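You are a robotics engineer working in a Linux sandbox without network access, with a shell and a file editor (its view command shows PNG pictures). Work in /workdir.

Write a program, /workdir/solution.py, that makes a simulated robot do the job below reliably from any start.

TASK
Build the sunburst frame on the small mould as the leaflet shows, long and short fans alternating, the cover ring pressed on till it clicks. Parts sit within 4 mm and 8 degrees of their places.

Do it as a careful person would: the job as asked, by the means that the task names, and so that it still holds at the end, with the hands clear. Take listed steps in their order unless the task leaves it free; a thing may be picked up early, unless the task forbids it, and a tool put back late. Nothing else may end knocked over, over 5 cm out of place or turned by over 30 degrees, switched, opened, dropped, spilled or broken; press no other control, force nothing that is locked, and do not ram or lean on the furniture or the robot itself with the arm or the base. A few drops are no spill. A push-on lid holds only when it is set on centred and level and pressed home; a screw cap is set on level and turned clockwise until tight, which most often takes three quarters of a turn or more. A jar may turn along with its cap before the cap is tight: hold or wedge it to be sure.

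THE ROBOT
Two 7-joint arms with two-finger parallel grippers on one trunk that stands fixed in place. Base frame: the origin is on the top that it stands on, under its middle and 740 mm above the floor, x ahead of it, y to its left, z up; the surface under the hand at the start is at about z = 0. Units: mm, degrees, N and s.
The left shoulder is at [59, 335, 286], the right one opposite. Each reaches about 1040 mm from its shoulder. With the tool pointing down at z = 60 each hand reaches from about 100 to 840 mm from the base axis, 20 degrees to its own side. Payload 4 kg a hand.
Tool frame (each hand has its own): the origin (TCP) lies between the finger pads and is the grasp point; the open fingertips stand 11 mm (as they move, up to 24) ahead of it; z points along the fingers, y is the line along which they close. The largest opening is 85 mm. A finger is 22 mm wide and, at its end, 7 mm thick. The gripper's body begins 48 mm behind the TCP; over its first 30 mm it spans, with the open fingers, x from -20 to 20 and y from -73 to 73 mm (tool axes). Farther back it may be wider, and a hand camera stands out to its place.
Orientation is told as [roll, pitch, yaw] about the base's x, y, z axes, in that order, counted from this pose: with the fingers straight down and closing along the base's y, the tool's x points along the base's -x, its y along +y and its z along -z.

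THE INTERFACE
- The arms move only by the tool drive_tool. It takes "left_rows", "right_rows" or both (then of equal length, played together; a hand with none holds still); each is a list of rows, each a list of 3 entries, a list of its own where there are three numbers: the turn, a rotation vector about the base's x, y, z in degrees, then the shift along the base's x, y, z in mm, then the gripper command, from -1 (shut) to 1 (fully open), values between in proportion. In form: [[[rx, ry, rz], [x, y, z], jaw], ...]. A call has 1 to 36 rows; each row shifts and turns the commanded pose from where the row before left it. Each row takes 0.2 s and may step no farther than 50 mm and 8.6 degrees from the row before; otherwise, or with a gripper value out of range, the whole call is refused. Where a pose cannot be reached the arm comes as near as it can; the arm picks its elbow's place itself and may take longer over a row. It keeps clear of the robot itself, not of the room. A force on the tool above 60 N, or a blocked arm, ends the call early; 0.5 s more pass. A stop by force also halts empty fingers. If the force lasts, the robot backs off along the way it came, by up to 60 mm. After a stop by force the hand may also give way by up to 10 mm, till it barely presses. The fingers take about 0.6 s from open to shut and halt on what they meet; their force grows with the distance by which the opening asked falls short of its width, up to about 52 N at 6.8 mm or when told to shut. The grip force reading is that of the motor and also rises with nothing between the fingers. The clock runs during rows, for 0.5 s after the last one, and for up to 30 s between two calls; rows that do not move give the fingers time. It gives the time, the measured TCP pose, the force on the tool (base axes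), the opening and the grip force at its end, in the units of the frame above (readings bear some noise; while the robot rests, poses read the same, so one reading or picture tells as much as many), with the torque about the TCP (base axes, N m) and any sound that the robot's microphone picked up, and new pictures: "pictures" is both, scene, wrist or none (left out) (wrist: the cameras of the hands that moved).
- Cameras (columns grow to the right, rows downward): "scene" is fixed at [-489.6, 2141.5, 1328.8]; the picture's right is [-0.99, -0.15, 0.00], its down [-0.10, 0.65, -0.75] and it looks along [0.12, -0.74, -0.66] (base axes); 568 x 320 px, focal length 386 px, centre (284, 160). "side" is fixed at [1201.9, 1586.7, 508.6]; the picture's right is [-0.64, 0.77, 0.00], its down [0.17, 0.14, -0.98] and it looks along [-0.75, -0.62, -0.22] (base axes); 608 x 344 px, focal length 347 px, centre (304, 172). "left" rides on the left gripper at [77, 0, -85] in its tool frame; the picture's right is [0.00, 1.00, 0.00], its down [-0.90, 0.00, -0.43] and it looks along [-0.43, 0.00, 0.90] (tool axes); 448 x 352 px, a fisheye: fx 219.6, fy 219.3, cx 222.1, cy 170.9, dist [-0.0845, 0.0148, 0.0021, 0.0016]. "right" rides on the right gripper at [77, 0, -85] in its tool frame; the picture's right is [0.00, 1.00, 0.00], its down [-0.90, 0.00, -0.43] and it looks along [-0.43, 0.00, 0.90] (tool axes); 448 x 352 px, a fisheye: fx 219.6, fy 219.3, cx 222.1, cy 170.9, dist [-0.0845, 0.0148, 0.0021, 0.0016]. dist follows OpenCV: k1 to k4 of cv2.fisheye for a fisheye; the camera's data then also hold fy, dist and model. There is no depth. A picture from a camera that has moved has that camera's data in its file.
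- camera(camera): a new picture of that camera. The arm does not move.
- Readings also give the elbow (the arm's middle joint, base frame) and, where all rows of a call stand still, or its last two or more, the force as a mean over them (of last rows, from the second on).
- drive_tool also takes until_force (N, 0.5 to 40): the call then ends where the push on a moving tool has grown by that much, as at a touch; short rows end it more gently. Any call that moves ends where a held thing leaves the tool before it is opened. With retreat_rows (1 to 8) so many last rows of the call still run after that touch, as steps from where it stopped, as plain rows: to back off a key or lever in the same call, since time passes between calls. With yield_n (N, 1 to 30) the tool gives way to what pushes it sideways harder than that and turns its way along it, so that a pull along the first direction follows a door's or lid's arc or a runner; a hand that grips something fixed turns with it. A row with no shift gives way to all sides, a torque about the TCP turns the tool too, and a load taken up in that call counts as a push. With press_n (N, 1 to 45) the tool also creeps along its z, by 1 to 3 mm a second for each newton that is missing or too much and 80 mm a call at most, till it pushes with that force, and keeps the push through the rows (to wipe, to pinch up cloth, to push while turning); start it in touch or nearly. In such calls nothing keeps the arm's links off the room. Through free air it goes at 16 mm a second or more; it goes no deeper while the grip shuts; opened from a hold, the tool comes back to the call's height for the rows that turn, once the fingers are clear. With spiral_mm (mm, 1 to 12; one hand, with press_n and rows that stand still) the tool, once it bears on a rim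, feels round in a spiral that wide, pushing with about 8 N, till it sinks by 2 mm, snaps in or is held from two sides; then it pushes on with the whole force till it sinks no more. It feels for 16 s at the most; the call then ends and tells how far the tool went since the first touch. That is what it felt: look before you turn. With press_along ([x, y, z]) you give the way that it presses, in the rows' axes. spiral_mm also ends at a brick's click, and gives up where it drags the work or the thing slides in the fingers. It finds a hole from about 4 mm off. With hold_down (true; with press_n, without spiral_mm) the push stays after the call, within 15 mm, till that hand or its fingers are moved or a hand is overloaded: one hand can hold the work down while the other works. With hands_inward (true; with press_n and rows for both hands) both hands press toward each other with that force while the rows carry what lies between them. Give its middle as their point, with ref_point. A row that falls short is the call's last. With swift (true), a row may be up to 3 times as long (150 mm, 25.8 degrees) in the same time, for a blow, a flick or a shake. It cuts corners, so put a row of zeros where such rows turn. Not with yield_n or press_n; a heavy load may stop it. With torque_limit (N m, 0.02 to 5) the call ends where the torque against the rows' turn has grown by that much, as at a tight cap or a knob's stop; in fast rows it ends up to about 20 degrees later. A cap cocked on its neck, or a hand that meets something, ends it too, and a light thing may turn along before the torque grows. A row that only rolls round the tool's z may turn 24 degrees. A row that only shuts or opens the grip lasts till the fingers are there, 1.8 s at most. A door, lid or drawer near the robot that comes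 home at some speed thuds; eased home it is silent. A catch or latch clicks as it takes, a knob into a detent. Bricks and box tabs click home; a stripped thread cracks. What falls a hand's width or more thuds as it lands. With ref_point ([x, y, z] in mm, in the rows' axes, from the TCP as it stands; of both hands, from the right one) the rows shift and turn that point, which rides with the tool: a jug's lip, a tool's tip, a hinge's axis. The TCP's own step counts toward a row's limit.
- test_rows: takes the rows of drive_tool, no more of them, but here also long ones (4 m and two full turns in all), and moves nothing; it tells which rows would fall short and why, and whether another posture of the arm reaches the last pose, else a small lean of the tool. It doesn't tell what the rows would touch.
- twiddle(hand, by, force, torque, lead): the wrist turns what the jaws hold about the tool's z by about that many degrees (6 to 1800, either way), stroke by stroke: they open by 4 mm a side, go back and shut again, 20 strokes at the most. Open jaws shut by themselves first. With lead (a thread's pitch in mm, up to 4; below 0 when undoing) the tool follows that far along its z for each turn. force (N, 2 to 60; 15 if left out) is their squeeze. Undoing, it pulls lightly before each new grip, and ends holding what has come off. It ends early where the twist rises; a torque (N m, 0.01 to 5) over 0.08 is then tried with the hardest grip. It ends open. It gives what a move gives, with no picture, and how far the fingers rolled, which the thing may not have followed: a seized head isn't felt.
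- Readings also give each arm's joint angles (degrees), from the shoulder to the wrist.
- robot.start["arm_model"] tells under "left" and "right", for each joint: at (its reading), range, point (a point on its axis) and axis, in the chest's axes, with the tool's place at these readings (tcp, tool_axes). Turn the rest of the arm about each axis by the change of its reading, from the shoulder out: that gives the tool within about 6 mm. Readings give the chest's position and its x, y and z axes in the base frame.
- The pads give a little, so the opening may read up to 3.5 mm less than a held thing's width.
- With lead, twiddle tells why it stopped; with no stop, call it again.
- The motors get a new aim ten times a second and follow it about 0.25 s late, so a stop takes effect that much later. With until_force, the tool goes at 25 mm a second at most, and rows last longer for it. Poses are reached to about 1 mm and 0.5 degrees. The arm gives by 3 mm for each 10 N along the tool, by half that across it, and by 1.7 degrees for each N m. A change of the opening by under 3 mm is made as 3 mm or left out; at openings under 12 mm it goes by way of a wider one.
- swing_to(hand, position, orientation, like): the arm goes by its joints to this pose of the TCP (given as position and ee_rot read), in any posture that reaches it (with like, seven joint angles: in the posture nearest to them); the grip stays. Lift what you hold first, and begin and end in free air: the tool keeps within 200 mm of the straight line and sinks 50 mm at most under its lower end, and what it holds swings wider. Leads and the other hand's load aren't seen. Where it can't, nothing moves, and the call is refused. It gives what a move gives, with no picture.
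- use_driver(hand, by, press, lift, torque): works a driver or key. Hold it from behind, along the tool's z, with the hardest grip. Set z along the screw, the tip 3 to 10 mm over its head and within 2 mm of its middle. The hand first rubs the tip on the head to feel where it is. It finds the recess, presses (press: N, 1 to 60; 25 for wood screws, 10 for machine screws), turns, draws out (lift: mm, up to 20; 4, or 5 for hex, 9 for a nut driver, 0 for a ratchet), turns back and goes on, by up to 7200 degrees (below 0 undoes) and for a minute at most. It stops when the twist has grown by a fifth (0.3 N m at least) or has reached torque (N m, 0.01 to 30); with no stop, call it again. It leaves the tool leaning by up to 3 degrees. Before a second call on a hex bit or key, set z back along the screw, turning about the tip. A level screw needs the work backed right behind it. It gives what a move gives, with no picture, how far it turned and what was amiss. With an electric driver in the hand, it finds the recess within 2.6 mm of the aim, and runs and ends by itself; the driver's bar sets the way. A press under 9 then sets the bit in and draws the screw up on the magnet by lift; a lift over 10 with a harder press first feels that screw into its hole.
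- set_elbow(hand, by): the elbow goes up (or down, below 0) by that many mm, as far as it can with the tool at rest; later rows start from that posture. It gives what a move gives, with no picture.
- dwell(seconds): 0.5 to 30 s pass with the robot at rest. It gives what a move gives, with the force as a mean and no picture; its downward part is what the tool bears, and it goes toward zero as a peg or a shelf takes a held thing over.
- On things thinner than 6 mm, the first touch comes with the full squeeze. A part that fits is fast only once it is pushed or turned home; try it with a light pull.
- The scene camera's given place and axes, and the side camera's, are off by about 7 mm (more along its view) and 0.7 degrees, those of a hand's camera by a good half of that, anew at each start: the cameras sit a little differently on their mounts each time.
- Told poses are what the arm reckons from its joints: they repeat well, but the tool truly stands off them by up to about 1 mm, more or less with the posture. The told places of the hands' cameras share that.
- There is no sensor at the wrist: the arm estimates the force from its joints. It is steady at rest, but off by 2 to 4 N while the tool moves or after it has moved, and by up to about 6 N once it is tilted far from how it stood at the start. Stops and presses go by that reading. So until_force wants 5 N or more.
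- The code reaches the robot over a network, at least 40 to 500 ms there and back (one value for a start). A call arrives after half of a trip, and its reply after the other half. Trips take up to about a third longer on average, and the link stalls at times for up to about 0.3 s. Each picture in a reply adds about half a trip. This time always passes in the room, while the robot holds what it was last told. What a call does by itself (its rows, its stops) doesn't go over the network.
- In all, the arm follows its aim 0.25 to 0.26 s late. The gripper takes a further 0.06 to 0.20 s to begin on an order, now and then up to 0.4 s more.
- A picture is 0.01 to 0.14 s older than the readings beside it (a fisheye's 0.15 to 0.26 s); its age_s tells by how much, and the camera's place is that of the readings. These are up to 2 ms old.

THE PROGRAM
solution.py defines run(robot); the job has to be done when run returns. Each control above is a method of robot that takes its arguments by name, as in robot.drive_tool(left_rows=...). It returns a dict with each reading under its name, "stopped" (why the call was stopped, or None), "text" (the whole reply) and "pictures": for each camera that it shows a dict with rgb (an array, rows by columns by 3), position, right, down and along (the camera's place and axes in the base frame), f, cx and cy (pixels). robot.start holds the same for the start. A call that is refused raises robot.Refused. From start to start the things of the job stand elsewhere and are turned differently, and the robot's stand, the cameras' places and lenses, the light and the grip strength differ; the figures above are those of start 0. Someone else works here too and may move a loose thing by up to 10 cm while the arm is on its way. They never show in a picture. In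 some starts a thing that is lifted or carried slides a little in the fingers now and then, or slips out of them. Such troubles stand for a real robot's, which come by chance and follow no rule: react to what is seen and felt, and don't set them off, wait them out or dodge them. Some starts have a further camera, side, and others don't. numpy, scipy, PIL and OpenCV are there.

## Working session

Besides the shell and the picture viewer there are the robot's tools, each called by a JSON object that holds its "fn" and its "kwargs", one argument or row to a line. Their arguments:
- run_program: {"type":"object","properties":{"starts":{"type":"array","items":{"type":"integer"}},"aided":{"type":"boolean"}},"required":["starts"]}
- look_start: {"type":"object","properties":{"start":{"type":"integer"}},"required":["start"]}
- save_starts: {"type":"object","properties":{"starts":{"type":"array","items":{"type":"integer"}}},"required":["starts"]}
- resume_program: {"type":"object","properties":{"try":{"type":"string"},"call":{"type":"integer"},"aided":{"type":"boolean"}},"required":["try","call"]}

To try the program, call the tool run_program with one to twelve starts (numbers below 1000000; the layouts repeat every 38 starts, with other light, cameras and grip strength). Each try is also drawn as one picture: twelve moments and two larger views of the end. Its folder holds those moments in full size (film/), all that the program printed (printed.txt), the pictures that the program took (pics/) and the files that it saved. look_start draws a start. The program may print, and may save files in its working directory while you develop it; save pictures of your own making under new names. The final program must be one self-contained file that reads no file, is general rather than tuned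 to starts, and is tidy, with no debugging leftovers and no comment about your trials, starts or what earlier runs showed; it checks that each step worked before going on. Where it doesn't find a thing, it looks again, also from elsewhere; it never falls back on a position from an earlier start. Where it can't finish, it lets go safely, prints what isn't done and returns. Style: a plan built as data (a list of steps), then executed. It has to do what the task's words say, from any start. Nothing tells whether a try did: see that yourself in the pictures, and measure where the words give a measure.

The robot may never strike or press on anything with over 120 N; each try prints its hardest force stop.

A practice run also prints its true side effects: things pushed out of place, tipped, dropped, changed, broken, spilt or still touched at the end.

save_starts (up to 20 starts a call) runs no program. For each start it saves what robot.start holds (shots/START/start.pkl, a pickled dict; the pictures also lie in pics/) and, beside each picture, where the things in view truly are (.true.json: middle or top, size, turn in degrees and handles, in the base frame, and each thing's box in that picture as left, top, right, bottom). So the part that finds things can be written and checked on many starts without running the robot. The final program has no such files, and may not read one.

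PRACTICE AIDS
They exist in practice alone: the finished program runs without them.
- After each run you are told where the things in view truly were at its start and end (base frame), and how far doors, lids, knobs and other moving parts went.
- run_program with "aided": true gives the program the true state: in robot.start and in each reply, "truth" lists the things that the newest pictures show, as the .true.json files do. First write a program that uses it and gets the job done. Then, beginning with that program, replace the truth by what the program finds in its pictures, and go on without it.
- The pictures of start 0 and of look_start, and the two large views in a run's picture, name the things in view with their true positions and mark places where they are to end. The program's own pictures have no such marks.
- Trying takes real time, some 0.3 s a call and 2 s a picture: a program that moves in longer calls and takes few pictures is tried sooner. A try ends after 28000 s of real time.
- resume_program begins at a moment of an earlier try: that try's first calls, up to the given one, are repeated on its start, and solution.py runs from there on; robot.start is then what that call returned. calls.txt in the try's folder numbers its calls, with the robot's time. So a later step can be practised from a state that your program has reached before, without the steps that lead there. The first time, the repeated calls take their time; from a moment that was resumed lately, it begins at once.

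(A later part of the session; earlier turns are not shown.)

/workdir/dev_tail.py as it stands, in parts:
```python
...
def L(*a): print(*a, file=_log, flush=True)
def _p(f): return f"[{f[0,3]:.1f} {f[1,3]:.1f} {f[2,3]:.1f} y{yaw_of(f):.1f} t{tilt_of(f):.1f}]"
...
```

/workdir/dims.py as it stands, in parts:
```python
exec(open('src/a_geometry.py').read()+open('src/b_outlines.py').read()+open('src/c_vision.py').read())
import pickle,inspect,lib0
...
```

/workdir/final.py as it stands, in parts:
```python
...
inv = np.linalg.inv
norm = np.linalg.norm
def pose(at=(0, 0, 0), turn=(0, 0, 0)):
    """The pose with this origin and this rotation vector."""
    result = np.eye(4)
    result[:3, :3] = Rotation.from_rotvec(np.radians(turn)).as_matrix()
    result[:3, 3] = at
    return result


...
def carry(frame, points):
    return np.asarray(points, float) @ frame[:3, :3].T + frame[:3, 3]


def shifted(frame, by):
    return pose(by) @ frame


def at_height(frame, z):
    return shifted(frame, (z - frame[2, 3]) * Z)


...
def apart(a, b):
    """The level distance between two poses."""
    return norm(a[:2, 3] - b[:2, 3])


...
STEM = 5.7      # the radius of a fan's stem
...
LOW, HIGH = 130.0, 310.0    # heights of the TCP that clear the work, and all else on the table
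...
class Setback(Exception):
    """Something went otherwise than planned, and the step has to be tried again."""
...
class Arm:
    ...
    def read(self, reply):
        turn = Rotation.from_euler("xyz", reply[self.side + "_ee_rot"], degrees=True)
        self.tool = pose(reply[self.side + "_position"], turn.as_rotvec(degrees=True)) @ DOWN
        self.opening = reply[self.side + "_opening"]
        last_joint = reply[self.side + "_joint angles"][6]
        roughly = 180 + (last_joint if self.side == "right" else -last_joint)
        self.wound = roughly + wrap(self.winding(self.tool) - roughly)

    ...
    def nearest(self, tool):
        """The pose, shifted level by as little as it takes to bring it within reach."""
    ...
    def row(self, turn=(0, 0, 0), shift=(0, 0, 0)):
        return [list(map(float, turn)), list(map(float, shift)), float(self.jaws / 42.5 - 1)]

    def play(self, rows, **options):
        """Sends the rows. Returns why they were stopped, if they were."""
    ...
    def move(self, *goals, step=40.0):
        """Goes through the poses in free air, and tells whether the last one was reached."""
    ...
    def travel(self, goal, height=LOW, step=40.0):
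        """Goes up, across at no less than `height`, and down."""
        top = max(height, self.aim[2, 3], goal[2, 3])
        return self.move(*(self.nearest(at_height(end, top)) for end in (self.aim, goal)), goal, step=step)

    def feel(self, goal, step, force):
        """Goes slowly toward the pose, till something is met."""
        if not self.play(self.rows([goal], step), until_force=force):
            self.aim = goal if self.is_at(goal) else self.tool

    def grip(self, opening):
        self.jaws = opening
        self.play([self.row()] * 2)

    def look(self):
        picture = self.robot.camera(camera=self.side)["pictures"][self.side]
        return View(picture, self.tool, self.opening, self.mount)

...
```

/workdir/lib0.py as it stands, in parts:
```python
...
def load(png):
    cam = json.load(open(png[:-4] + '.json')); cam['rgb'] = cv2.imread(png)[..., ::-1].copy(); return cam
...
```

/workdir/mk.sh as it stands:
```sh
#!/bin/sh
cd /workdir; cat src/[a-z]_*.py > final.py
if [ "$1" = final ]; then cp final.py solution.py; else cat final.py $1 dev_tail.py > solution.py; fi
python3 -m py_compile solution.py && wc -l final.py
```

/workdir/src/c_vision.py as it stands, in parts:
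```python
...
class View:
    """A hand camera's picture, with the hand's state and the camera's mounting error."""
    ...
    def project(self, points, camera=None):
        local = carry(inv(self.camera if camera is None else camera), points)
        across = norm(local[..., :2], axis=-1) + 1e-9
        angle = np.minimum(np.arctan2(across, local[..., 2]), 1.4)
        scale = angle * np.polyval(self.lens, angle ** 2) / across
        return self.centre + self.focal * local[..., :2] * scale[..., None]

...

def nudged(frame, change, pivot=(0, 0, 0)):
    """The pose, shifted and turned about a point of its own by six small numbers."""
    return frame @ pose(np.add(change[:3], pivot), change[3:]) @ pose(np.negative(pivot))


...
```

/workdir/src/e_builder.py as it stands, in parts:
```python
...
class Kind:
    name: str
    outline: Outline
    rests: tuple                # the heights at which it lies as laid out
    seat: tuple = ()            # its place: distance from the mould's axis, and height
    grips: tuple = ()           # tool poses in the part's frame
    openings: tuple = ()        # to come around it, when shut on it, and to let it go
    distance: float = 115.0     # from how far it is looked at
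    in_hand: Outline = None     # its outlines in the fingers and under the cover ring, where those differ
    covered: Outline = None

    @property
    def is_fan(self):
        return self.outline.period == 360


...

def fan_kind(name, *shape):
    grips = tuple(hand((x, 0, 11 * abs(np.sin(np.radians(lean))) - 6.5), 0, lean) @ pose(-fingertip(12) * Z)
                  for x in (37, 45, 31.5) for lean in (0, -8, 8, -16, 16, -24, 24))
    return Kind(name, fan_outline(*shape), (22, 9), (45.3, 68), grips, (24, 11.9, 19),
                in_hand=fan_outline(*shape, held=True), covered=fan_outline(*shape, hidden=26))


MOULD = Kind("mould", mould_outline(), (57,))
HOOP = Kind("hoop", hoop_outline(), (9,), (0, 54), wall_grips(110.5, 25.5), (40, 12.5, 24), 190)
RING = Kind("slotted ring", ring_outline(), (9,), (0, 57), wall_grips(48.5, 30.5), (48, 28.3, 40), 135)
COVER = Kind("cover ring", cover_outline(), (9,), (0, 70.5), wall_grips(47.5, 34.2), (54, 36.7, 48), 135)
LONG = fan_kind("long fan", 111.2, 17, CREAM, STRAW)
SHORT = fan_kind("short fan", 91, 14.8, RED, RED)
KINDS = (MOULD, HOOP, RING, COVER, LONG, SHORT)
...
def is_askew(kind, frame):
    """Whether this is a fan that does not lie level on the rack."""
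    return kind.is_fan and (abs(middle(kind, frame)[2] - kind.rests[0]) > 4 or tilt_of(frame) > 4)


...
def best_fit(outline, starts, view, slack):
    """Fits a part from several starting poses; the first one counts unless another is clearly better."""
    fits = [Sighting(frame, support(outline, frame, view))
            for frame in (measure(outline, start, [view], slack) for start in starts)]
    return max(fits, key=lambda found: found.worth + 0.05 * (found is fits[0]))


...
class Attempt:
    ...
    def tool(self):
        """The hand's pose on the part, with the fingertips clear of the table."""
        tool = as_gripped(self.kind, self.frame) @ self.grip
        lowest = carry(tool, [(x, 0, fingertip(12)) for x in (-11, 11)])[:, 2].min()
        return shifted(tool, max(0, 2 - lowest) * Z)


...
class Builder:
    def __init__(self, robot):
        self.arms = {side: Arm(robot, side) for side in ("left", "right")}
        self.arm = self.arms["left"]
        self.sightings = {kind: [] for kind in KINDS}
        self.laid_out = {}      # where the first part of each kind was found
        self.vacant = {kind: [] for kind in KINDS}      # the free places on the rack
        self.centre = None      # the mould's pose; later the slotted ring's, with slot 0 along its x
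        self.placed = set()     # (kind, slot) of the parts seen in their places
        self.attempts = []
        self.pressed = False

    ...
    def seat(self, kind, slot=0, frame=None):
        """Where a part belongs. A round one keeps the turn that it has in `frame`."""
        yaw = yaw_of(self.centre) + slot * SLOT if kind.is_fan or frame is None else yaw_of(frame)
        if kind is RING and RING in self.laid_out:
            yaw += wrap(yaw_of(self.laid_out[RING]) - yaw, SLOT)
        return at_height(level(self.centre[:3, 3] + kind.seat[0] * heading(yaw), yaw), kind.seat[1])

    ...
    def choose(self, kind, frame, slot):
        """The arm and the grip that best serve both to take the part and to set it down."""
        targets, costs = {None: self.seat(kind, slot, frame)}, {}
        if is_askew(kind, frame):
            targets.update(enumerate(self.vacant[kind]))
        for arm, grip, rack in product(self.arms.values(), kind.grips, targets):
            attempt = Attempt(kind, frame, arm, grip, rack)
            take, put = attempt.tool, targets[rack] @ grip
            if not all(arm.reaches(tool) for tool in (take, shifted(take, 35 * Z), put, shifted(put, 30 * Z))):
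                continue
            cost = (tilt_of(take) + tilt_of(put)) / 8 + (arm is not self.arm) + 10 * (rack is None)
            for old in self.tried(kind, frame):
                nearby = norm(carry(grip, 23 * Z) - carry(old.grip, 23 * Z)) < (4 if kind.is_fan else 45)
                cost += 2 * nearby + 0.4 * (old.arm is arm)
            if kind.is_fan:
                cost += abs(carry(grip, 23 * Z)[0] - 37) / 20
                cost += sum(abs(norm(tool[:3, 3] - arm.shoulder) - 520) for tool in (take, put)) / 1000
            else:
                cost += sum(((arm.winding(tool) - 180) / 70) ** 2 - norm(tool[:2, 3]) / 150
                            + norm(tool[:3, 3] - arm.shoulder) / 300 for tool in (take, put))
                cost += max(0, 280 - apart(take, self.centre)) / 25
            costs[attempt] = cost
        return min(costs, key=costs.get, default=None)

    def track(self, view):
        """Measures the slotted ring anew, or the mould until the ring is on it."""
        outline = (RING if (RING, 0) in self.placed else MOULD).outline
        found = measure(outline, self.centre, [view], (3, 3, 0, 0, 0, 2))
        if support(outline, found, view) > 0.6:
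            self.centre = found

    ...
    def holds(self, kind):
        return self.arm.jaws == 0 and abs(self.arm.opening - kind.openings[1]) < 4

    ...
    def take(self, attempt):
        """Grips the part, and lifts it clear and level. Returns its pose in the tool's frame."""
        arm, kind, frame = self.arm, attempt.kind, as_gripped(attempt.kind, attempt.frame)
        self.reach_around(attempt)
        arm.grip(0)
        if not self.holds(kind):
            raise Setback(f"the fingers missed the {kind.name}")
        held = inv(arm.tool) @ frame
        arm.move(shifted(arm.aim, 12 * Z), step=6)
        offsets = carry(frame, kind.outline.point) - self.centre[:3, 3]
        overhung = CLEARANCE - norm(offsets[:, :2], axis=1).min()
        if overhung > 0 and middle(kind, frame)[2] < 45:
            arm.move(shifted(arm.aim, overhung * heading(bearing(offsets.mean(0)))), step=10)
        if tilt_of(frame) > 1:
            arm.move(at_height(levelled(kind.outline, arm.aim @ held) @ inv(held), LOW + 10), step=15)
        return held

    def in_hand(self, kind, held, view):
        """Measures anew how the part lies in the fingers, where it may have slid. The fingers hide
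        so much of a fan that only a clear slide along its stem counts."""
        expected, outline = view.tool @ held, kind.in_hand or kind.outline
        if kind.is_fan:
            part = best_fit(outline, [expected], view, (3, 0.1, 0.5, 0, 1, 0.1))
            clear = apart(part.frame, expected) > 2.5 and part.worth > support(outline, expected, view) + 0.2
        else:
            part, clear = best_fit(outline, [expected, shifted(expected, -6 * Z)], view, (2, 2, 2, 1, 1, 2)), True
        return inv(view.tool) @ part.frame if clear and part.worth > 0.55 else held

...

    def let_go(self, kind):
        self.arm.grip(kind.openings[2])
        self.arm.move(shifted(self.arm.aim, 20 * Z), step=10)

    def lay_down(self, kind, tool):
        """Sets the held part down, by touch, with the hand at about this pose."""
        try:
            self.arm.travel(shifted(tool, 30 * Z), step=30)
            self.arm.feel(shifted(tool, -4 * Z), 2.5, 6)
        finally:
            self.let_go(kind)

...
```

View /workdir/v/a.png

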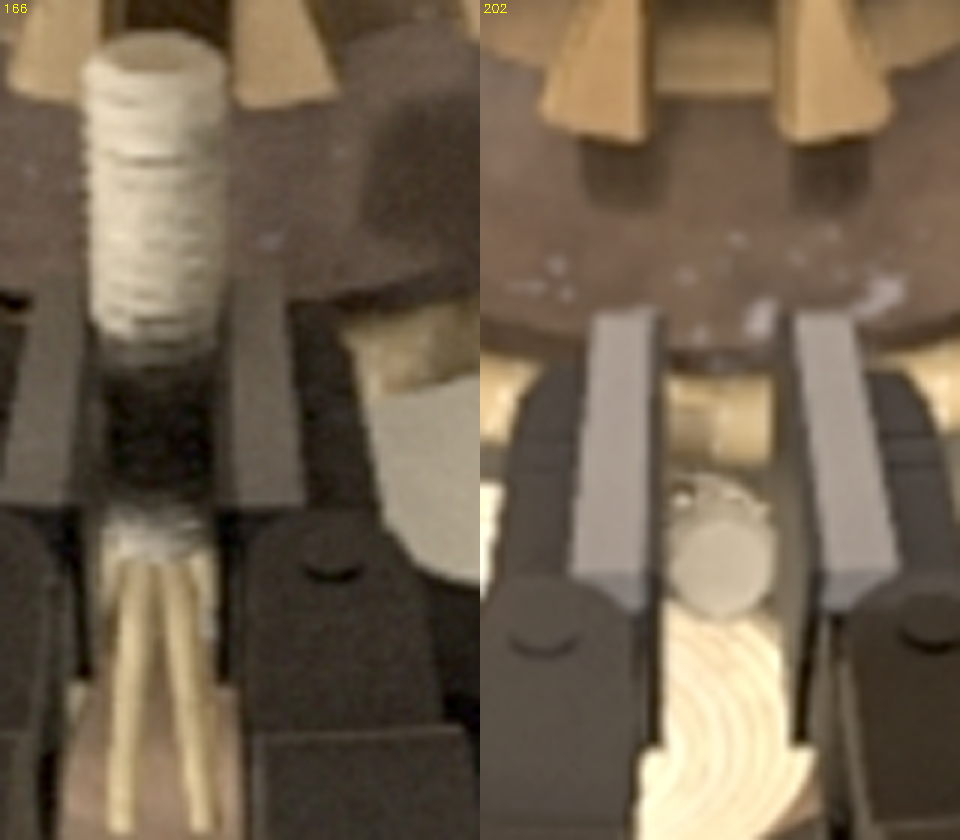

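```bash
cd /workdir && cp -r src src_old3 && python3 - <<'E'
def sub(p,*pairs):
    s=open(p).read()
    for a,b in pairs:
        assert s.count(a)==1,(p,a,s.count(a)); s=s.replace(a,b)
    open(p,'w').write(s)
sub('src/c_vision.py',('''def nudged(''','''def shows_winding(frame, view):
    """Whether the view shows the ribs of a fan's wound stem, next to the butt."""
    points = [[(x, y, STEM - 0.3) for y in (-2, 0, 2)] for x in np.arange(2, 20, 0.65)]
    columns, rows = view.project(carry(frame, points)).T
    light = np.log(map_coordinates(view.colours.sum(2), [rows, columns], order=1).mean(0))
    return np.median(abs(light[2:-2] - (light[:-4] + light[4:]) / 2)) > 0.035


def nudged('''))
sub('src/e_builder.py',
('''    distance: float = 115.0     # from how far it is looked at
''','''    distance: float = 115.0     # from how far it is looked at
    early: float = 3.5          # how far above its seat it may touch down, since it sags or slides in the fingers
'''),
('''def fan_kind(name, *shape):''','''def fan_kind(name, balance, *shape):'''),
('''for x in (37, 45, 31.5) for lean''','''for x in (balance, balance - 5.5, balance - 11) for lean'''),
('''grips, (24, 11.9, 19),
''','''grips, (24, 11.9, 19), early=8.0,
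'''),
('''(40, 12.5, 24), 190)''','''(40, 12.5, 24), 190, 6.5)'''),
('''fan_kind("long fan", 111.2''','''fan_kind("long fan", 42.5, 111.2'''),
('''fan_kind("short fan", 91''','''fan_kind("short fan", 37.5, 91'''),
('''cost += abs(carry(grip, 23 * Z)[0] - 37) / 20''','''cost += norm(carry(grip, 23 * Z) - carry(kind.grips[0], 23 * Z)) / 20'''),
('''        self.attempts = []
''','''        self.attempts = []      # at the part that is being placed
        self.doubted = set()    # the slots for which a fan was taken anew because of how it looked in the fingers
'''),
('''        held = inv(arm.tool) @ frame
''','''        racked = kind.is_fan and not is_askew(kind, frame)
        held = inv(arm.tool) @ (at_height(frame, kind.rests[0]) if racked else frame)
'''),
)
p='src/e_builder.py'; s=open(p).read()
a=s.index('    def in_hand'); b=s.index('    def let_go')
s=s[:a]+'''    def in_hand(self, kind, slot, held, view):
        """Looks how the part lies in the fingers, where it may have slid. A round part is measured anew.
        The fingers hide too much of a fan for that: one that has clearly moved has to be taken again."""
        expected = view.tool @ held
        if not kind.is_fan:
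            part = best_fit(kind.outline, [expected, shifted(expected, -6 * Z)], view, (2, 2, 2, 1, 1, 2))
            return inv(view.tool) @ part.frame if part.worth > 0.55 else held
        part = best_fit(kind.in_hand, [expected], view, (3, 0.1, 0.5, 0, 1, 0.1))
        if part.worth < 0.55 and not shows_winding(expected, view) and slot not in self.doubted:
            self.doubted.add(slot)
            raise Setback(f"the {kind.name} has slid in the fingers")
        return held

    def put(self, kind, slot, held):
        """Carries the part to its place, sets it down and lets it go. Round parts go down till they
        touch; a fan stops just short of that, since pressing on it would drag the slotted ring round."""
        arm = self.arm
        goal = self.seat(kind, slot, arm.tool @ held) @ inv(held)
        arm.travel(shifted(goal, 30 * Z), step=30)
        for _ in range(2):
            view = arm.look()
            if kind.is_fan:
                self.track(view)
            held = self.in_hand(kind, slot, held, view)
            goal = self.seat(kind, slot, arm.tool @ held) @ inv(held)
            if not arm.move(shifted(goal, 28 * Z)) or not self.holds(kind):
                break
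            arm.feel(shifted(goal, (0.8 if kind.is_fan else -4) * Z), 2.5, 6)
            if apart(arm.tool, goal) < 3 and arm.tool[2, 3] < goal[2, 3] + kind.early:
                return self.let_go(kind)
            arm.move(shifted(goal, 30 * Z), step=15)
        raise Setback(f"the {kind.name} did not go into its place")

'''+s[b:]
open(p,'w').write(s)
sub(p,('''        """Sets the held part down, by touch, with the hand at about this pose."""
        try:
            self.arm.travel(shifted(tool, 30 * Z), step=30)
            self.arm.feel(shifted(tool, -4 * Z), 2.5, 6)
''','''        """Sets the held part down, by touch, with the hand at about this pose. It may hang low."""
        try:
            self.arm.travel(shifted(tool, 110 * Z), LOW + 85, step=30)
            self.arm.feel(shifted(tool, -4 * Z), 3.5, 6)
'''))
E
cat > t23.py <<'E'
exec(open('off.py').read())
items=pickle.load(open('held17.pkl','rb'))
def V(d): v=View.__new__(View); v.__dict__=d; return v
no=[];n=0
for st,cam,k,d,e,free in items:
    v=V(d)
    if not shows_winding(e,v): print(st,cam,k,round(best_fit((LONG if k=='long' else SHORT).in_hand,[e],v,(3, 0.1, 0.5, 0, 1, 0.1)).worth,2))
    for s in free: no.append(shows_winding(e@pose(-45.3*X)@pose(turn=s*18*Z)@pose(45.3*X),v))
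print(np.mean(no))
E
python3 t23.py
cat > x_drop.py <<'E'

# practice only: lets some parts fall on the way, to try the recovery
import random as _rd
_put0, _dropped = Builder.put, set()
def _put(self, kind, slot, held):
    arm = self.arm
    if not _dropped: _rd.seed(int(abs(self.centre[0, 3] * 1000)))
    if (kind, slot) not in _dropped:
        _dropped.add((kind, slot))
        if _rd.random() < (0.25 if kind.is_fan else 0.4):
            goal = shifted(self.seat(kind, slot, arm.tool @ held) @ inv(held), 30 * Z)
            top = max(LOW, arm.aim[2, 3], goal[2, 3])
            rows = arm.rows([arm.nearest(at_height(e, top)) for e in (arm.aim, goal)] + [goal], 30)
            k = _rd.randrange(1, len(rows)); arm.jaws = kind.openings[2]
            rows = rows[:k] + [arm.row(r[0], r[1]) for r in rows[k:k + 2]]
            arm.play(rows); arm.aim = arm.tool; arm.grip(0)
            L('  ** DROP', kind.name, slot, _p(arm.tool))
            raise Setback('dropped')
    return _put0(self, kind, slot, held)
Builder.put = _put
E
./mk.sh x_drop.py
```

```text
106 483 short 0.81
109 202 long 0.41
80 126 long 0.88
0.1958762886597938
1127 final.py
```

```bash
cd /workdir && sed -i 's|/ 2)) > 0.035|/ 2)) > 0.045|' src/c_vision.py && python3 t23.py && ./mk.sh x_drop.py && cat > rep.sh <<'E'
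#!/bin/sh
# rep.sh N : setbacks of a batch
for d in /workdir/runs/$(printf %03d $1)_*; do printf "== %s: " $(basename $d); grep '\*\* ' $d/log.txt | sed 's/  \*\* //; s/setback //; s/stopped in row.*hand): //; s/; the commanded.*//; s/ y-*[0-9.]* t[0-9.]*\]/]/; s/\.[0-9]//g; s/the //g; s/ fan//' | grep -v '^dropped' | tr '\n' ';' | cut -c1-${2:-900}; echo; done
E
chmod +x rep.sh
```

```text
105 99 long 0.93
106 483 short 0.81
109 166 long 0.83
109 202 long 0.41
78 201 long 0.85
80 126 long 0.88
0.09278350515463918
1127 final.py
```

{"fn": "run_program", "kwargs": {
  "starts": [114,115,117,122,123,126,128,129,130,133,142,145]
}}

```text
start 114: the program ran to its end; ended at 1454 s after 766 calls; force stops 0; side effects: none; picture: runs/018_start114/film.png
truly, at the start (base frame, mm): outer hoop middle [428.0, -392.0, 15.0], turned 90.0 degrees; slotted ring middle [428.0, -392.0, 18.0], turned 90.0 degrees; long ray fan middle [627.0, 166.0, 22.0], turned 90.0 degrees; long ray fan middle [585.0, 166.0, 22.0], turned 90.0 degrees; long ray fan middle [543.0, 166.0, 22.0], turned 90.0 degrees; long ray fan middle [501.0, 166.0, 22.0], turned 90.0 degrees; long ray fan middle [459.0, 166.0, 22.0], turned 90.0 degrees; long ray fan middle [417.0, 166.0, 22.0], turned 90.0 degrees; long ray fan middle [375.0, 166.0, 22.0], turned 90.0 degrees; long ray fan middle [333.0, 166.0, 22.0], turned 90.0 degrees; short ray fan middle [627.0, 296.0, 22.0], turned 90.0 degrees; short ray fan middle [585.0, 296.0, 22.0], turned 90.0 degrees; short ray fan middle [543.0, 296.0, 22.0], turned 90.0 degrees; short ray fan middle [501.0, 296.0, 22.0], turned 90.0 degrees; short ray fan middle [459.0, 296.0, 22.0], turned 90.0 degrees; short ray fan middle [417.0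, 296.0, 22.0], turned 90.0 degrees
truly, at the end (base frame, mm): outer hoop middle [456.0, -72.0, 60.0], turned 88.0 degrees; slotted ring middle [454.0, -69.0, 66.0], turned 99.0 degrees; long ray fan middle [515.0, 13.0, 68.0], turned 53.0 degrees; long ray fan middle [555.0, -54.0, 68.0], turned 7.0 degrees; long ray fan middle [536.0, -128.0, 68.0], turned -35.0 degrees; long ray fan middle [441.0, 30.0, 68.0], turned 96.0 degrees; long ray fan middle [470.0, -167.0, 68.0], turned -81.0 degrees; long ray fan middle [396.0, -149.0, 68.0], turned -126.0 degrees; long ray fan middle [375.0, -9.0, 68.0], turned 143.0 degrees; long ray fan middle [356.0, -84.0, 68.0], turned -171.0 degrees; short ray fan middle [476.0, 19.0, 68.0], turned 76.0 degrees; short ray fan middle [409.0, 9.0, 68.0], turned 119.0 degrees; short ray fan middle [501.0, -146.0, 68.0], turned -59.0 degrees; short ray fan middle [367.0, -46.0, 68.0], turned 164.0 degrees; short ray fan middle [544.0, -91.0, 68.0], turned -14.0 degrees; short ray fan middle [377.0, -115.0, 68.0], turned -150.0 degrees
The sunburst frame is built.

start 115: the program ran to its end; ended at 1263 s after 657 calls; force stops 0; side effects: none; picture: runs/018_start115/film.png
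truly, at the start (base frame, mm): outer hoop middle [528.0, -342.0, 15.0], turned 90.0 degrees; slotted ring middle [528.0, -342.0, 18.0], turned 90.0 degrees; long ray fan middle [727.0, 215.0, 22.0], turned 90.0 degrees; long ray fan middle [685.0, 215.0, 22.0], turned 90.0 degrees; long ray fan middle [643.0, 215.0, 22.0], turned 90.0 degrees; long ray fan middle [601.0, 215.0, 22.0], turned 90.0 degrees; long ray fan middle [559.0, 215.0, 22.0], turned 90.0 degrees; long ray fan middle [517.0, 215.0, 22.0], turned 90.0 degrees; long ray fan middle [475.0, 215.0, 22.0], turned 90.0 degrees; long ray fan middle [433.0, 215.0, 22.0], turned 90.0 degrees; short ray fan middle [727.0, 346.0, 22.0], turned 90.0 degrees; short ray fan middle [685.0, 346.0, 22.0], turned 90.0 degrees; short ray fan middle [643.0, 346.0, 22.0], turned 90.0 degrees; short ray fan middle [601.0, 345.0, 22.0], turned 90.0 degrees; short ray fan middle [559.0, 345.0, 22.0], turned 90.0 degrees; short ray fan middle [517.0, 345.0, 22.0], turned 90.0 degrees
truly, at the end (base frame, mm): outer hoop middle [557.0, -21.0, 60.0], turned 90.0 degrees; slotted ring middle [555.0, -21.0, 66.0], turned 89.0 degrees; long ray fan middle [629.0, 49.0, 68.0], turned 41.0 degrees; long ray fan middle [657.0, -21.0, 68.0], turned 1.0 degrees; long ray fan middle [484.0, 50.0, 68.0], turned 136.0 degrees; long ray fan middle [626.0, -93.0, 68.0], turned -44.0 degrees; long ray fan middle [554.0, -123.0, 68.0], turned -89.0 degrees; long ray fan middle [483.0, -93.0, 68.0], turned -134.0 degrees; long ray fan middle [554.0, 79.0, 68.0], turned 91.0 degrees; long ray fan middle [454.0, -22.0, 68.0], turned -178.0 degrees; short ray fan middle [522.0, 63.0, 68.0], turned 111.0 degrees; short ray fan middle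 [591.0, 62.0, 68.0], turned 66.0 degrees; short ray fan middle [472.0, 14.0, 68.0], turned 157.0 degrees; short ray fan middle [590.0, -106.0, 68.0], turned -66.0 degrees; short ray fan middle [470.0, -56.0, 68.0], turned -156.0 degrees; short ray fan middle [639.0, -57.0, 68.0], turned -22.0 degrees
The sunburst frame is built.

start 117: the program ran to its end; ended at 1018 s after 465 calls; force stops 0; side effects: none; picture: runs/018_start117/film.png
truly, at the start (base frame, mm): outer hoop middle [528.0, -292.0, 15.0], turned 90.0 degrees; slotted ring middle [528.0, -292.0, 18.0], turned 90.0 degrees; long ray fan middle [727.0, 265.0, 22.0], turned 90.0 degrees; long ray fan middle [685.0, 265.0, 22.0], turned 90.0 degrees; long ray fan middle [643.0, 265.0, 22.0], turned 90.0 degrees; long ray fan middle [601.0, 265.0, 22.0], turned 90.0 degrees; long ray fan middle [559.0, 265.0, 22.0], turned 90.0 degrees; long ray fan middle [517.0, 265.0, 22.0], turned 90.0 degrees; long ray fan middle [475.0, 265.0, 22.0], turned 90.0 degrees; long ray fan middle [433.0, 265.0, 22.0], turned 90.0 degrees; short ray fan middle [727.0, 396.0, 22.0], turned 90.0 degrees; short ray fan middle [685.0, 396.0, 22.0], turned 90.0 degrees; short ray fan middle [643.0, 396.0, 22.0], turned 90.0 degrees; short ray fan middle [601.0, 395.0, 22.0], turned 90.0 degrees; short ray fan middle [559.0, 395.0, 22.0], turned 90.0 degrees; short ray fan middle [517.0, 395.0, 22.0], turned 90.0 degrees
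truly, at the end (base frame, mm): outer hoop middle [556.0, 31.0, 60.0], turned 91.0 degrees; slotted ring middle [554.0, 31.0, 66.0], turned 91.0 degrees; long ray fan middle [555.0, -68.0, 68.0], turned -89.0 degrees; long ray fan middle [485.0, -40.0, 68.0], turned -134.0 degrees; long ray fan middle [455.0, 31.0, 68.0], turned 180.0 degrees; long ray fan middle [484.0, 101.0, 68.0], turned 134.0 degrees; long ray fan middle [554.0, 131.0, 68.0], turned 89.0 degrees; long ray fan middle [625.0, -39.0, 68.0], turned -45.0 degrees; long ray fan middle [654.0, 32.0, 68.0], turned 0.0 degrees; long ray fan middle [643.0, 131.0, 21.0], turned 154.0 degrees; short ray fan middle [727.0, 396.0, 22.0], turned 90.0 degrees; short ray fan middle [685.0, 396.0, 22.0], turned 90.0 degrees; short ray fan middle [643.0, 396.0, 22.0], turned 90.0 degrees; short ray fan middle [601.0, 395.0, 22.0], turned 90.0 degrees; short ray fan middle [559.0, 395.0, 22.0], turned 90.0 degrees; short ray fan middle [517.0, 395.0, 22.0], turned 90.0 degrees
Stopped: no long fan was found. Not done: lay a long fan in slot 14; lay a short fan in slot 1; lay a short fan in slot 3; lay a short fan in slot 5; lay a short fan in slot 7; lay a short fan in slot 9; lay a short fan in slot 11; lay a short fan in slot 13; lay a short fan in slot 15; keep the fans uncovered; check the fans; set the cover ring on; press the cover ring till it clicks; check the frame

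start 122: the program ran to its end; ended at 1933 s after 957 calls; force stops 0; side effects: none; picture: runs/018_start122/film.png
truly, at the start (base frame, mm): outer hoop middle [528.0, -342.0, 15.0], turned 90.0 degrees; slotted ring middle [528.0, -342.0, 18.0], turned 90.0 degrees; long ray fan middle [727.0, 215.0, 22.0], turned 90.0 degrees; long ray fan middle [685.0, 215.0, 22.0], turned 90.0 degrees; long ray fan middle [643.0, 215.0, 22.0], turned 90.0 degrees; long ray fan middle [601.0, 215.0, 22.0], turned 90.0 degrees; long ray fan middle [559.0, 215.0, 22.0], turned 90.0 degrees; long ray fan middle [517.0, 215.0, 22.0], turned 90.0 degrees; long ray fan middle [475.0, 215.0, 22.0], turned 90.0 degrees; long ray fan middle [433.0, 215.0, 22.0], turned 90.0 degrees; short ray fan middle [727.0, 346.0, 22.0], turned 90.0 degrees; short ray fan middle [685.0, 346.0, 22.0], turned 90.0 degrees; short ray fan middle [643.0, 346.0, 22.0], turned 90.0 degrees; short ray fan middle [601.0, 345.0, 22.0], turned 90.0 degrees; short ray fan middle [559.0, 345.0, 22.0], turned 90.0 degrees; short ray fan middle [517.0, 345.0, 22.0], turned 90.0 degrees
truly, at the end (base frame, mm): outer hoop middle [556.0, -20.0, 60.0], turned 90.0 degrees; slotted ring middle [556.0, -19.0, 66.0], turned 91.0 degrees; long ray fan middle [627.0, -91.0, 68.0], turned -47.0 degrees; long ray fan middle [556.0, -122.0, 68.0], turned -91.0 degrees; long ray fan middle [484.0, -91.0, 68.0], turned -136.0 degrees; long ray fan middle [455.0, -20.0, 68.0], turned 180.0 degrees; long ray fan middle [486.0, 51.0, 68.0], turned 134.0 degrees; long ray fan middle [556.0, 81.0, 68.0], turned 90.0 degrees; long ray fan middle [657.0, -19.0, 68.0], turned -1.0 degrees; long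 ray fan middle [628.0, 52.0, 68.0], turned 44.0 degrees; short ray fan middle [454.0, 148.0, 15.0], turned -13.0 degrees; short ray fan middle [522.0, 64.0, 68.0], turned 111.0 degrees; short ray fan middle [474.0, -54.0, 68.0], turned -158.0 degrees; short ray fan middle [473.0, 15.0, 68.0], turned 157.0 degrees; short ray fan middle [521.0, -103.0, 68.0], turned -113.0 degrees; short ray fan middle [640.0, -54.0, 68.0], turned -24.0 degrees
Stopped: the fingers did not get around the short fan. Not done: lay a short fan in slot 15; keep the fans uncovered; check the fans; set the cover ring on; press the cover ring till it clicks; check the frame

start 123: the program ran to its end; ended at 849 s after 473 calls; force stops 0; side effects: none; picture: runs/018_start123/film.png
truly, at the start (base frame, mm): outer hoop middle [528.0, -342.0, 15.0], turned 90.0 degrees; slotted ring middle [528.0, -342.0, 18.0], turned 90.0 degrees; long ray fan middle [727.0, 216.0, 22.0], turned 90.0 degrees; long ray fan middle [685.0, 216.0, 22.0], turned 90.0 degrees; long ray fan middle [643.0, 216.0, 22.0], turned 90.0 degrees; long ray fan middle [601.0, 216.0, 22.0], turned 90.0 degrees; long ray fan middle [559.0, 216.0, 22.0], turned 90.0 degrees; long ray fan middle [517.0, 216.0, 22.0], turned 90.0 degrees; long ray fan middle [475.0, 216.0, 22.0], turned 90.0 degrees; long ray fan middle [433.0, 216.0, 22.0], turned 90.0 degrees; short ray fan middle [727.0, 346.0, 22.0], turned 90.0 degrees; short ray fan middle [685.0, 346.0, 22.0], turned 90.0 degrees; short ray fan middle [643.0, 346.0, 22.0], turned 90.0 degrees; short ray fan middle [601.0, 346.0, 22.0], turned 90.0 degrees; short ray fan middle [559.0, 346.0, 22.0], turned 90.0 degrees; short ray fan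 middle [517.0, 346.0, 22.0], turned 90.0 degrees
truly, at the end (base frame, mm): outer hoop middle [555.0, -20.0, 60.0], turned 90.0 degrees; slotted ring middle [555.0, -19.0, 66.0], turned 91.0 degrees; long ray fan middle [485.0, -90.0, 68.0], turned -136.0 degrees; long ray fan middle [556.0, 82.0, 68.0], turned 88.0 degrees; long ray fan middle [455.0, -19.0, 68.0], turned 179.0 degrees; long ray fan middle [484.0, 52.0, 68.0], turned 134.0 degrees; long ray fan middle [556.0, -119.0, 68.0], turned -91.0 degrees; long ray fan middle [628.0, -90.0, 68.0], turned -45.0 degrees; long ray fan middle [657.0, -17.0, 68.0], turned 1.0 degrees; long ray fan middle [627.0, 54.0, 68.0], turned 45.0 degrees; short ray fan middle [589.0, 66.0, 68.0], turned 68.0 degrees; short ray fan middle [639.0, 17.0, 68.0], turned 23.0 degrees; short ray fan middle [592.0, -102.0, 68.0], turned -65.0 degrees; short ray fan middle [520.0, 65.0, 68.0], turned 113.0 degrees; short ray fan middle [641.0, -53.0, 68.0], turned -21.0 degrees; short ray fan middle [472.0, 14.0, 68.0], turned 159.0 degrees
The sunburst frame is built.

start 126: the program ran to its end; ended at 1713 s after 790 calls; force stops 7, the hardest at 62 N; side effects: none; picture: runs/018_start126/film.png
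truly, at the start (base frame, mm): outer hoop middle [528.0, -292.0, 15.0], turned 90.0 degrees; slotted ring middle [528.0, -292.0, 18.0], turned 90.0 degrees; long ray fan middle [727.0, 266.0, 22.0], turned 90.0 degrees; long ray fan middle [685.0, 266.0, 22.0], turned 90.0 degrees; long ray fan middle [643.0, 266.0, 22.0], turned 90.0 degrees; long ray fan middle [601.0, 266.0, 22.0], turned 90.0 degrees; long ray fan middle [559.0, 266.0, 22.0], turned 90.0 degrees; long ray fan middle [517.0, 266.0, 22.0], turned 90.0 degrees; long ray fan middle [475.0, 266.0, 22.0], turned 90.0 degrees; long ray fan middle [433.0, 266.0, 22.0], turned 90.0 degrees; short ray fan middle [727.0, 396.0, 22.0], turned 90.0 degrees; short ray fan middle [685.0, 396.0, 22.0], turned 90.0 degrees; short ray fan middle [643.0, 396.0, 22.0], turned 90.0 degrees; short ray fan middle [601.0, 396.0, 22.0], turned 90.0 degrees; short ray fan middle [559.0, 396.0, 22.0], turned 90.0 degrees; short ray fan middle [517.0, 396.0, 22.0], turned 90.0 degrees
truly, at the end (base frame, mm): outer hoop middle [558.0, 34.0, 60.0], turned 96.0 degrees; slotted ring middle [557.0, 33.0, 66.0], turned 90.0 degrees; long ray fan middle [556.0, 134.0, 68.0], turned 92.0 degrees; long ray fan middle [485.0, 104.0, 68.0], turned 136.0 degrees; long ray fan middle [456.0, 33.0, 68.0], turned 180.0 degrees; long ray fan middle [627.0, -38.0, 68.0], turned -45.0 degrees; long ray fan middle [556.0, -68.0, 68.0], turned -90.0 degrees; long ray fan middle [657.0, 33.0, 68.0], turned 1.0 degrees; long ray fan middle [628.0, 104.0, 68.0], turned 46.0 degrees; long ray fan middle [485.0, -39.0, 68.0], turned -135.0 degrees; short ray fan middle [592.0, 117.0, 68.0], turned 69.0 degrees; short ray fan middle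 [640.0, 67.0, 68.0], turned 23.0 degrees; short ray fan middle [640.0, -2.0, 68.0], turned -23.0 degrees; short ray fan middle [591.0, -52.0, 68.0], turned -68.0 degrees; short ray fan middle [521.0, -52.0, 68.0], turned -113.0 degrees; short ray fan middle [472.0, -2.0, 68.0], turned -157.0 degrees
Stopped: the cover ring did not click. Not done: press the cover ring till it clicks; check the frame

start 128: the program ran to its end; ended at 1861 s after 938 calls; force stops 0; side effects: none; picture: runs/018_start128/film.png
truly, at the start (base frame, mm): outer hoop middle [528.0, -342.0, 15.0], turned 90.0 degrees; slotted ring middle [528.0, -342.0, 18.0], turned 90.0 degrees; long ray fan middle [727.0, 215.0, 22.0], turned 90.0 degrees; long ray fan middle [685.0, 215.0, 22.0], turned 90.0 degrees; long ray fan middle [643.0, 215.0, 22.0], turned 90.0 degrees; long ray fan middle [601.0, 215.0, 22.0], turned 90.0 degrees; long ray fan middle [559.0, 215.0, 22.0], turned 90.0 degrees; long ray fan middle [517.0, 215.0, 22.0], turned 90.0 degrees; long ray fan middle [475.0, 215.0, 22.0], turned 90.0 degrees; long ray fan middle [433.0, 215.0, 22.0], turned 90.0 degrees; short ray fan middle [727.0, 346.0, 22.0], turned 90.0 degrees; short ray fan middle [685.0, 346.0, 22.0], turned 90.0 degrees; short ray fan middle [643.0, 346.0, 22.0], turned 90.0 degrees; short ray fan middle [601.0, 345.0, 22.0], turned 90.0 degrees; short ray fan middle [559.0, 345.0, 22.0], turned 90.0 degrees; short ray fan middle [517.0, 345.0, 22.0], turned 90.0 degrees
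truly, at the end (base frame, mm): outer hoop middle [556.0, -21.0, 60.0], turned 90.0 degrees; slotted ring middle [555.0, -19.0, 66.0], turned 91.0 degrees; long ray fan middle [484.0, 52.0, 68.0], turned 133.0 degrees; long ray fan middle [555.0, 81.0, 68.0], turned 88.0 degrees; long ray fan middle [455.0, -19.0, 68.0], turned 179.0 degrees; long ray fan middle [484.0, -89.0, 68.0], turned -136.0 degrees; long ray fan middle [555.0, -118.0, 68.0], turned -91.0 degrees; long ray fan middle [626.0, -88.0, 68.0], turned -45.0 degrees; long ray fan middle [652.0, -123.0, 33.0], turned 114.0 degrees; long ray fan middle [625.0, 53.0, 68.0], turned 46.0 degrees; short ray fan middle [638.0, 16.0, 68.0], turned 21.0 degrees; short ray fan middle [638.0, -53.0, 68.0], turned -24.0 degrees; short ray fan middle [591.0, -101.0, 68.0], turned -66.0 degrees; short ray fan middle [521.0, -102.0, 68.0], turned -114.0 degrees; short ray fan middle [520.0, 65.0, 68.0], turned 112.0 degrees; short ray fan middle [472.0, -53.0, 68.0], turned -159.0 degrees
Stopped: no long fan was found. Not done: lay a long fan in slot 12; lay a long fan in slot 14; lay a short fan in slot 1; lay a short fan in slot 3; lay a short fan in slot 5; lay a short fan in slot 7; lay a short fan in slot 9; lay a short fan in slot 11; lay a short fan in slot 13; lay a short fan in slot 15; keep the fans uncovered; check the fans; set the cover ring on; press the cover ring till it clicks; check the frame

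start 129: the program ran to its end; ended at 781 s after 436 calls; force stops 0; side effects: none; picture: runs/018_start129/film.png
truly, at the start (base frame, mm): outer hoop middle [528.0, -342.0, 15.0], turned 90.0 degrees; slotted ring middle [528.0, -342.0, 18.0], turned 90.0 degrees; long ray fan middle [727.0, 216.0, 22.0], turned 90.0 degrees; long ray fan middle [685.0, 216.0, 22.0], turned 90.0 degrees; long ray fan middle [643.0, 216.0, 22.0], turned 90.0 degrees; long ray fan middle [601.0, 216.0, 22.0], turned 90.0 degrees; long ray fan middle [559.0, 216.0, 22.0], turned 90.0 degrees; long ray fan middle [517.0, 216.0, 22.0], turned 90.0 degrees; long ray fan middle [475.0, 216.0, 22.0], turned 90.0 degrees; long ray fan middle [433.0, 216.0, 22.0], turned 90.0 degrees; short ray fan middle [727.0, 346.0, 22.0], turned 90.0 degrees; short ray fan middle [685.0, 346.0, 22.0], turned 90.0 degrees; short ray fan middle [643.0, 346.0, 22.0], turned 90.0 degrees; short ray fan middle [601.0, 346.0, 22.0], turned 90.0 degrees; short ray fan middle [559.0, 346.0, 22.0], turned 90.0 degrees; short ray fan middle [517.0, 346.0, 22.0], turned 90.0 degrees
truly, at the end (base frame, mm): outer hoop middle [555.0, -21.0, 60.0], turned 90.0 degrees; slotted ring middle [556.0, -19.0, 66.0], turned 91.0 degrees; long ray fan middle [556.0, -119.0, 68.0], turned -90.0 degrees; long ray fan middle [484.0, -89.0, 68.0], turned -136.0 degrees; long ray fan middle [456.0, -18.0, 68.0], turned 179.0 degrees; long ray fan middle [483.0, 54.0, 68.0], turned 134.0 degrees; long ray fan middle [556.0, 81.0, 68.0], turned 89.0 degrees; long ray fan middle [628.0, -90.0, 68.0], turned -45.0 degrees; long ray fan middle [657.0, -18.0, 68.0], turned 0.0 degrees; long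 ray fan middle [627.0, 53.0, 68.0], turned 44.0 degrees; short ray fan middle [520.0, 67.0, 68.0], turned 112.0 degrees; short ray fan middle [590.0, 66.0, 68.0], turned 67.0 degrees; short ray fan middle [472.0, 16.0, 68.0], turned 156.0 degrees; short ray fan middle [521.0, -101.0, 68.0], turned -114.0 degrees; short ray fan middle [473.0, -52.0, 68.0], turned -159.0 degrees; short ray fan middle [640.0, -53.0, 68.0], turned -23.0 degrees
The sunburst frame is built.

start 130: the program ran to its end; ended at 1279 s after 688 calls; force stops 0; side effects: none; picture: runs/018_start130/film.png
truly, at the start (base frame, mm): outer hoop middle [528.0, -342.0, 15.0], turned 90.0 degrees; slotted ring middle [528.0, -342.0, 18.0], turned 90.0 degrees; long ray fan middle [727.0, 215.0, 22.0], turned 90.0 degrees; long ray fan middle [685.0, 215.0, 22.0], turned 90.0 degrees; long ray fan middle [643.0, 215.0, 22.0], turned 90.0 degrees; long ray fan middle [601.0, 215.0, 22.0], turned 90.0 degrees; long ray fan middle [559.0, 215.0, 22.0], turned 90.0 degrees; long ray fan middle [517.0, 215.0, 22.0], turned 90.0 degrees; long ray fan middle [475.0, 215.0, 22.0], turned 90.0 degrees; long ray fan middle [433.0, 215.0, 22.0], turned 90.0 degrees; short ray fan middle [727.0, 346.0, 22.0], turned 90.0 degrees; short ray fan middle [685.0, 346.0, 22.0], turned 90.0 degrees; short ray fan middle [643.0, 346.0, 22.0], turned 90.0 degrees; short ray fan middle [601.0, 345.0, 22.0], turned 90.0 degrees; short ray fan middle [559.0, 345.0, 22.0], turned 90.0 degrees; short ray fan middle [517.0, 345.0, 22.0], turned 90.0 degrees
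truly, at the end (base frame, mm): outer hoop middle [557.0, -19.0, 60.0], turned 90.0 degrees; slotted ring middle [555.0, -19.0, 66.0], turned 92.0 degrees; long ray fan middle [623.0, 54.0, 68.0], turned 47.0 degrees; long ray fan middle [484.0, -91.0, 68.0], turned -135.0 degrees; long ray fan middle [455.0, -20.0, 68.0], turned -179.0 degrees; long ray fan middle [482.0, 51.0, 68.0], turned 136.0 degrees; long ray fan middle [654.0, -17.0, 68.0], turned 1.0 degrees; long ray fan middle [627.0, -89.0, 68.0], turned -44.0 degrees; long ray fan middle [553.0, 81.0, 68.0], turned 90.0 degrees; long ray fan middle [556.0, -120.0, 68.0], turned -90.0 degrees; short ray fan middle [517.0, 65.0, 68.0], turned 115.0 degrees; short ray fan middle [469.0, 14.0, 68.0], turned 160.0 degrees; short ray fan middle [472.0, -55.0, 68.0], turned -157.0 degrees; short ray fan middle [638.0, -52.0, 68.0], turned -23.0 degrees; short ray fan middle [521.0, -103.0, 68.0], turned -113.0 degrees; short ray fan middle [637.0, 18.0, 68.0], turned 23.0 degrees
The sunburst frame is built.

start 133: the program ran to its end; ended at 1107 s after 579 calls; force stops 0; side effects: none; picture: runs/018_start133/film.png
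truly, at the start (base frame, mm): outer hoop middle [478.0, -392.0, 15.0], turned 90.0 degrees; slotted ring middle [478.0, -392.0, 18.0], turned 90.0 degrees; long ray fan middle [677.0, 166.0, 22.0], turned 90.0 degrees; long ray fan middle [635.0, 166.0, 22.0], turned 90.0 degrees; long ray fan middle [593.0, 166.0, 22.0], turned 90.0 degrees; long ray fan middle [551.0, 166.0, 22.0], turned 90.0 degrees; long ray fan middle [509.0, 166.0, 22.0], turned 90.0 degrees; long ray fan middle [467.0, 166.0, 22.0], turned 90.0 degrees; long ray fan middle [425.0, 166.0, 22.0], turned 90.0 degrees; long ray fan middle [383.0, 166.0, 22.0], turned 90.0 degrees; short ray fan middle [677.0, 296.0, 22.0], turned 90.0 degrees; short ray fan middle [635.0, 296.0, 22.0], turned 90.0 degrees; short ray fan middle [593.0, 296.0, 22.0], turned 90.0 degrees; short ray fan middle [551.0, 296.0, 22.0], turned 90.0 degrees; short ray fan middle [509.0, 296.0, 22.0], turned 90.0 degrees; short ray fan middle [467.0, 296.0, 22.0], turned 90.0 degrees
truly, at the end (base frame, mm): outer hoop middle [506.0, -72.0, 60.0], turned 92.0 degrees; slotted ring middle [504.0, -70.0, 66.0], turned 89.0 degrees; long ray fan middle [505.0, 30.0, 68.0], turned 90.0 degrees; long ray fan middle [577.0, 1.0, 68.0], turned 44.0 degrees; long ray fan middle [434.0, 2.0, 68.0], turned 135.0 degrees; long ray fan middle [432.0, -143.0, 68.0], turned -133.0 degrees; long ray fan middle [402.0, -70.0, 68.0], turned -179.0 degrees; long ray fan middle [605.0, -71.0, 68.0], turned -1.0 degrees; long ray fan middle [504.0, -173.0, 68.0], turned -89.0 degrees; long ray fan middle [577.0, -143.0, 68.0], turned -44.0 degrees; short ray fan middle [468.0, 15.0, 68.0], turned 115.0 degrees; short ray fan middle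 [587.0, -36.0, 68.0], turned 22.0 degrees; short ray fan middle [421.0, -36.0, 68.0], turned 159.0 degrees; short ray fan middle [418.0, -105.0, 68.0], turned -157.0 degrees; short ray fan middle [540.0, 12.0, 68.0], turned 66.0 degrees; short ray fan middle [469.0, -157.0, 68.0], turned -110.0 degrees
The sunburst frame is built.

start 142: the program ran to its end; ended at 919 s after 430 calls; force stops 0; side effects: none; picture: runs/018_start142/film.png
truly, at the start (base frame, mm): outer hoop middle [686.0, -222.0, 15.0], turned 135.0 degrees; slotted ring middle [686.0, -222.0, 18.0], turned 135.0 degrees; long ray fan middle [432.0, 313.0, 22.0], turned 135.0 degrees; long ray fan middle [403.0, 283.0, 22.0], turned 135.0 degrees; long ray fan middle [373.0, 253.0, 22.0], turned 135.0 degrees; long ray fan middle [343.0, 224.0, 22.0], turned 135.0 degrees; long ray fan middle [314.0, 194.0, 22.0], turned 135.0 degrees; long ray fan middle [284.0, 164.0, 22.0], turned 135.0 degrees; long ray fan middle [254.0, 135.0, 22.0], turned 135.0 degrees; long ray fan middle [225.0, 105.0, 22.0], turned 135.0 degrees; short ray fan middle [340.0, 405.0, 22.0], turned 135.0 degrees; short ray fan middle [311.0, 375.0, 22.0], turned 135.0 degrees; short ray fan middle [281.0, 345.0, 22.0], turned 135.0 degrees; short ray fan middle [251.0, 316.0, 22.0], turned 135.0 degrees; short ray fan middle [222.0, 286.0, 22.0], turned 135.0 degrees; short ray fan middle [192.0, 256.0, 22.0], turned 135.0 degrees
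truly, at the end (base frame, mm): outer hoop middle [480.0, 24.0, 60.0], turned 135.0 degrees; slotted ring middle [476.0, 25.0, 66.0], turned 133.0 degrees; long ray fan middle [383.0, 120.0, 15.0], turned 171.0 degrees; long ray fan middle [406.0, 97.0, 68.0], turned 136.0 degrees; long ray fan middle [544.0, -48.0, 68.0], turned -47.0 degrees; long ray fan middle [576.0, 21.0, 68.0], turned -2.0 degrees; long ray fan middle [474.0, -74.0, 68.0], turned -91.0 degrees; long ray fan middle [404.0, -45.0, 68.0], turned -134.0 degrees; long ray fan middle [376.0, 27.0, 68.0], turned -180.0 degrees; long ray fan middle [549.0, 93.0, 68.0], turned 43.0 degrees; short ray fan middle [340.0, 405.0, 22.0], turned 135.0 degrees; short ray fan middle [311.0, 375.0, 22.0], turned 135.0 degrees; short ray fan middle [281.0, 345.0, 22.0], turned 135.0 degrees; short ray fan middle [251.0, 316.0, 22.0], turned 135.0 degrees; short ray fan middle [222.0, 286.0, 22.0], turned 135.0 degrees; short ray fan middle [192.0, 256.0, 22.0], turned 135.0 degrees
Stopped: no long fan was found. Not done: lay a long fan in slot 14; lay a short fan in slot 1; lay a short fan in slot 3; lay a short fan in slot 5; lay a short fan in slot 7; lay a short fan in slot 9; lay a short fan in slot 11; lay a short fan in slot 13; lay a short fan in slot 15; keep the fans uncovered; check the fans; set the cover ring on; press the cover ring till it clicks; check the frame

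start 145: the program ran to its end; ended at 2619 s after 1332 calls; force stops 1, the hardest at 60 N; side effects: none; picture: runs/018_start145/film.png
truly, at the start (base frame, mm): outer hoop middle [478.0, -342.0, 15.0], turned 90.0 degrees; slotted ring middle [478.0, -342.0, 18.0], turned 90.0 degrees; long ray fan middle [677.0, 215.0, 22.0], turned 90.0 degrees; long ray fan middle [635.0, 215.0, 22.0], turned 90.0 degrees; long ray fan middle [593.0, 215.0, 22.0], turned 90.0 degrees; long ray fan middle [551.0, 215.0, 22.0], turned 90.0 degrees; long ray fan middle [509.0, 215.0, 22.0], turned 90.0 degrees; long ray fan middle [467.0, 215.0, 22.0], turned 90.0 degrees; long ray fan middle [425.0, 215.0, 22.0], turned 90.0 degrees; long ray fan middle [383.0, 215.0, 22.0], turned 90.0 degrees; short ray fan middle [677.0, 345.0, 22.0], turned 90.0 degrees; short ray fan middle [635.0, 345.0, 22.0], turned 90.0 degrees; short ray fan middle [593.0, 345.0, 22.0], turned 90.0 degrees; short ray fan middle [551.0, 345.0, 22.0], turned 90.0 degrees; short ray fan middle [509.0, 345.0, 22.0], turned 90.0 degrees; short ray fan middle [467.0, 345.0, 22.0], turned 90.0 degrees
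truly, at the end (base frame, mm): outer hoop middle [464.0, 11.0, 67.0], turned 73.0 degrees; slotted ring middle [485.0, 16.0, 71.0], turned 74.0 degrees; long ray fan middle [425.0, 217.0, 22.0], turned 91.0 degrees; long ray fan middle [350.0, 99.0, 11.0], turned -17.0 degrees; long ray fan middle [596.0, 220.0, 22.0], turned 91.0 degrees; long ray fan middle [550.0, 224.0, 22.0], turned 92.0 degrees; long ray fan middle [598.0, -101.0, 36.0], turned -59.0 degrees; long ray fan middle [383.0, 221.0, 22.0], turned 89.0 degrees; long ray fan middle [676.0, 218.0, 22.0], turned 89.0 degrees; long ray fan middle [621.0, 40.0, 15.0], turned 105.0 degrees; short ray fan middle [555.0, -41.0, 74.0], turned -40.0 degrees; short ray fan middle [408.0, 74.0, 79.0], turned 145.0 degrees; short ray fan middle [474.0, 104.0, 81.0], turned 99.0 degrees; short ray fan middle [385.0, -1.0, 75.0], turned -166.0 degrees; short ray fan middle [496.0, -76.0, 69.0], turned -84.0 degrees; short ray fan middle [423.0, -62.0, 71.0], turned -128.0 degrees
Stopped: the long fan did not go into its place. Not done: lay a long fan in slot 0; lay a long fan in slot 2; lay a long fan in slot 4; lay a long fan in slot 6; lay a long fan in slot 8; lay a long fan in slot 10; lay a long fan in slot 12; lay a long fan in slot 14; lay a short fan in slot 1; lay a short fan in slot 3; lay a short fan in slot 5; lay a short fan in slot 7; lay a short fan in slot 9; lay a short fan in slot 11; lay a short fan in slot 13; lay a short fan in slot 15; keep the fans uncovered; check the fans; set the cover ring on; press the cover ring till it clicks; check the frame
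```

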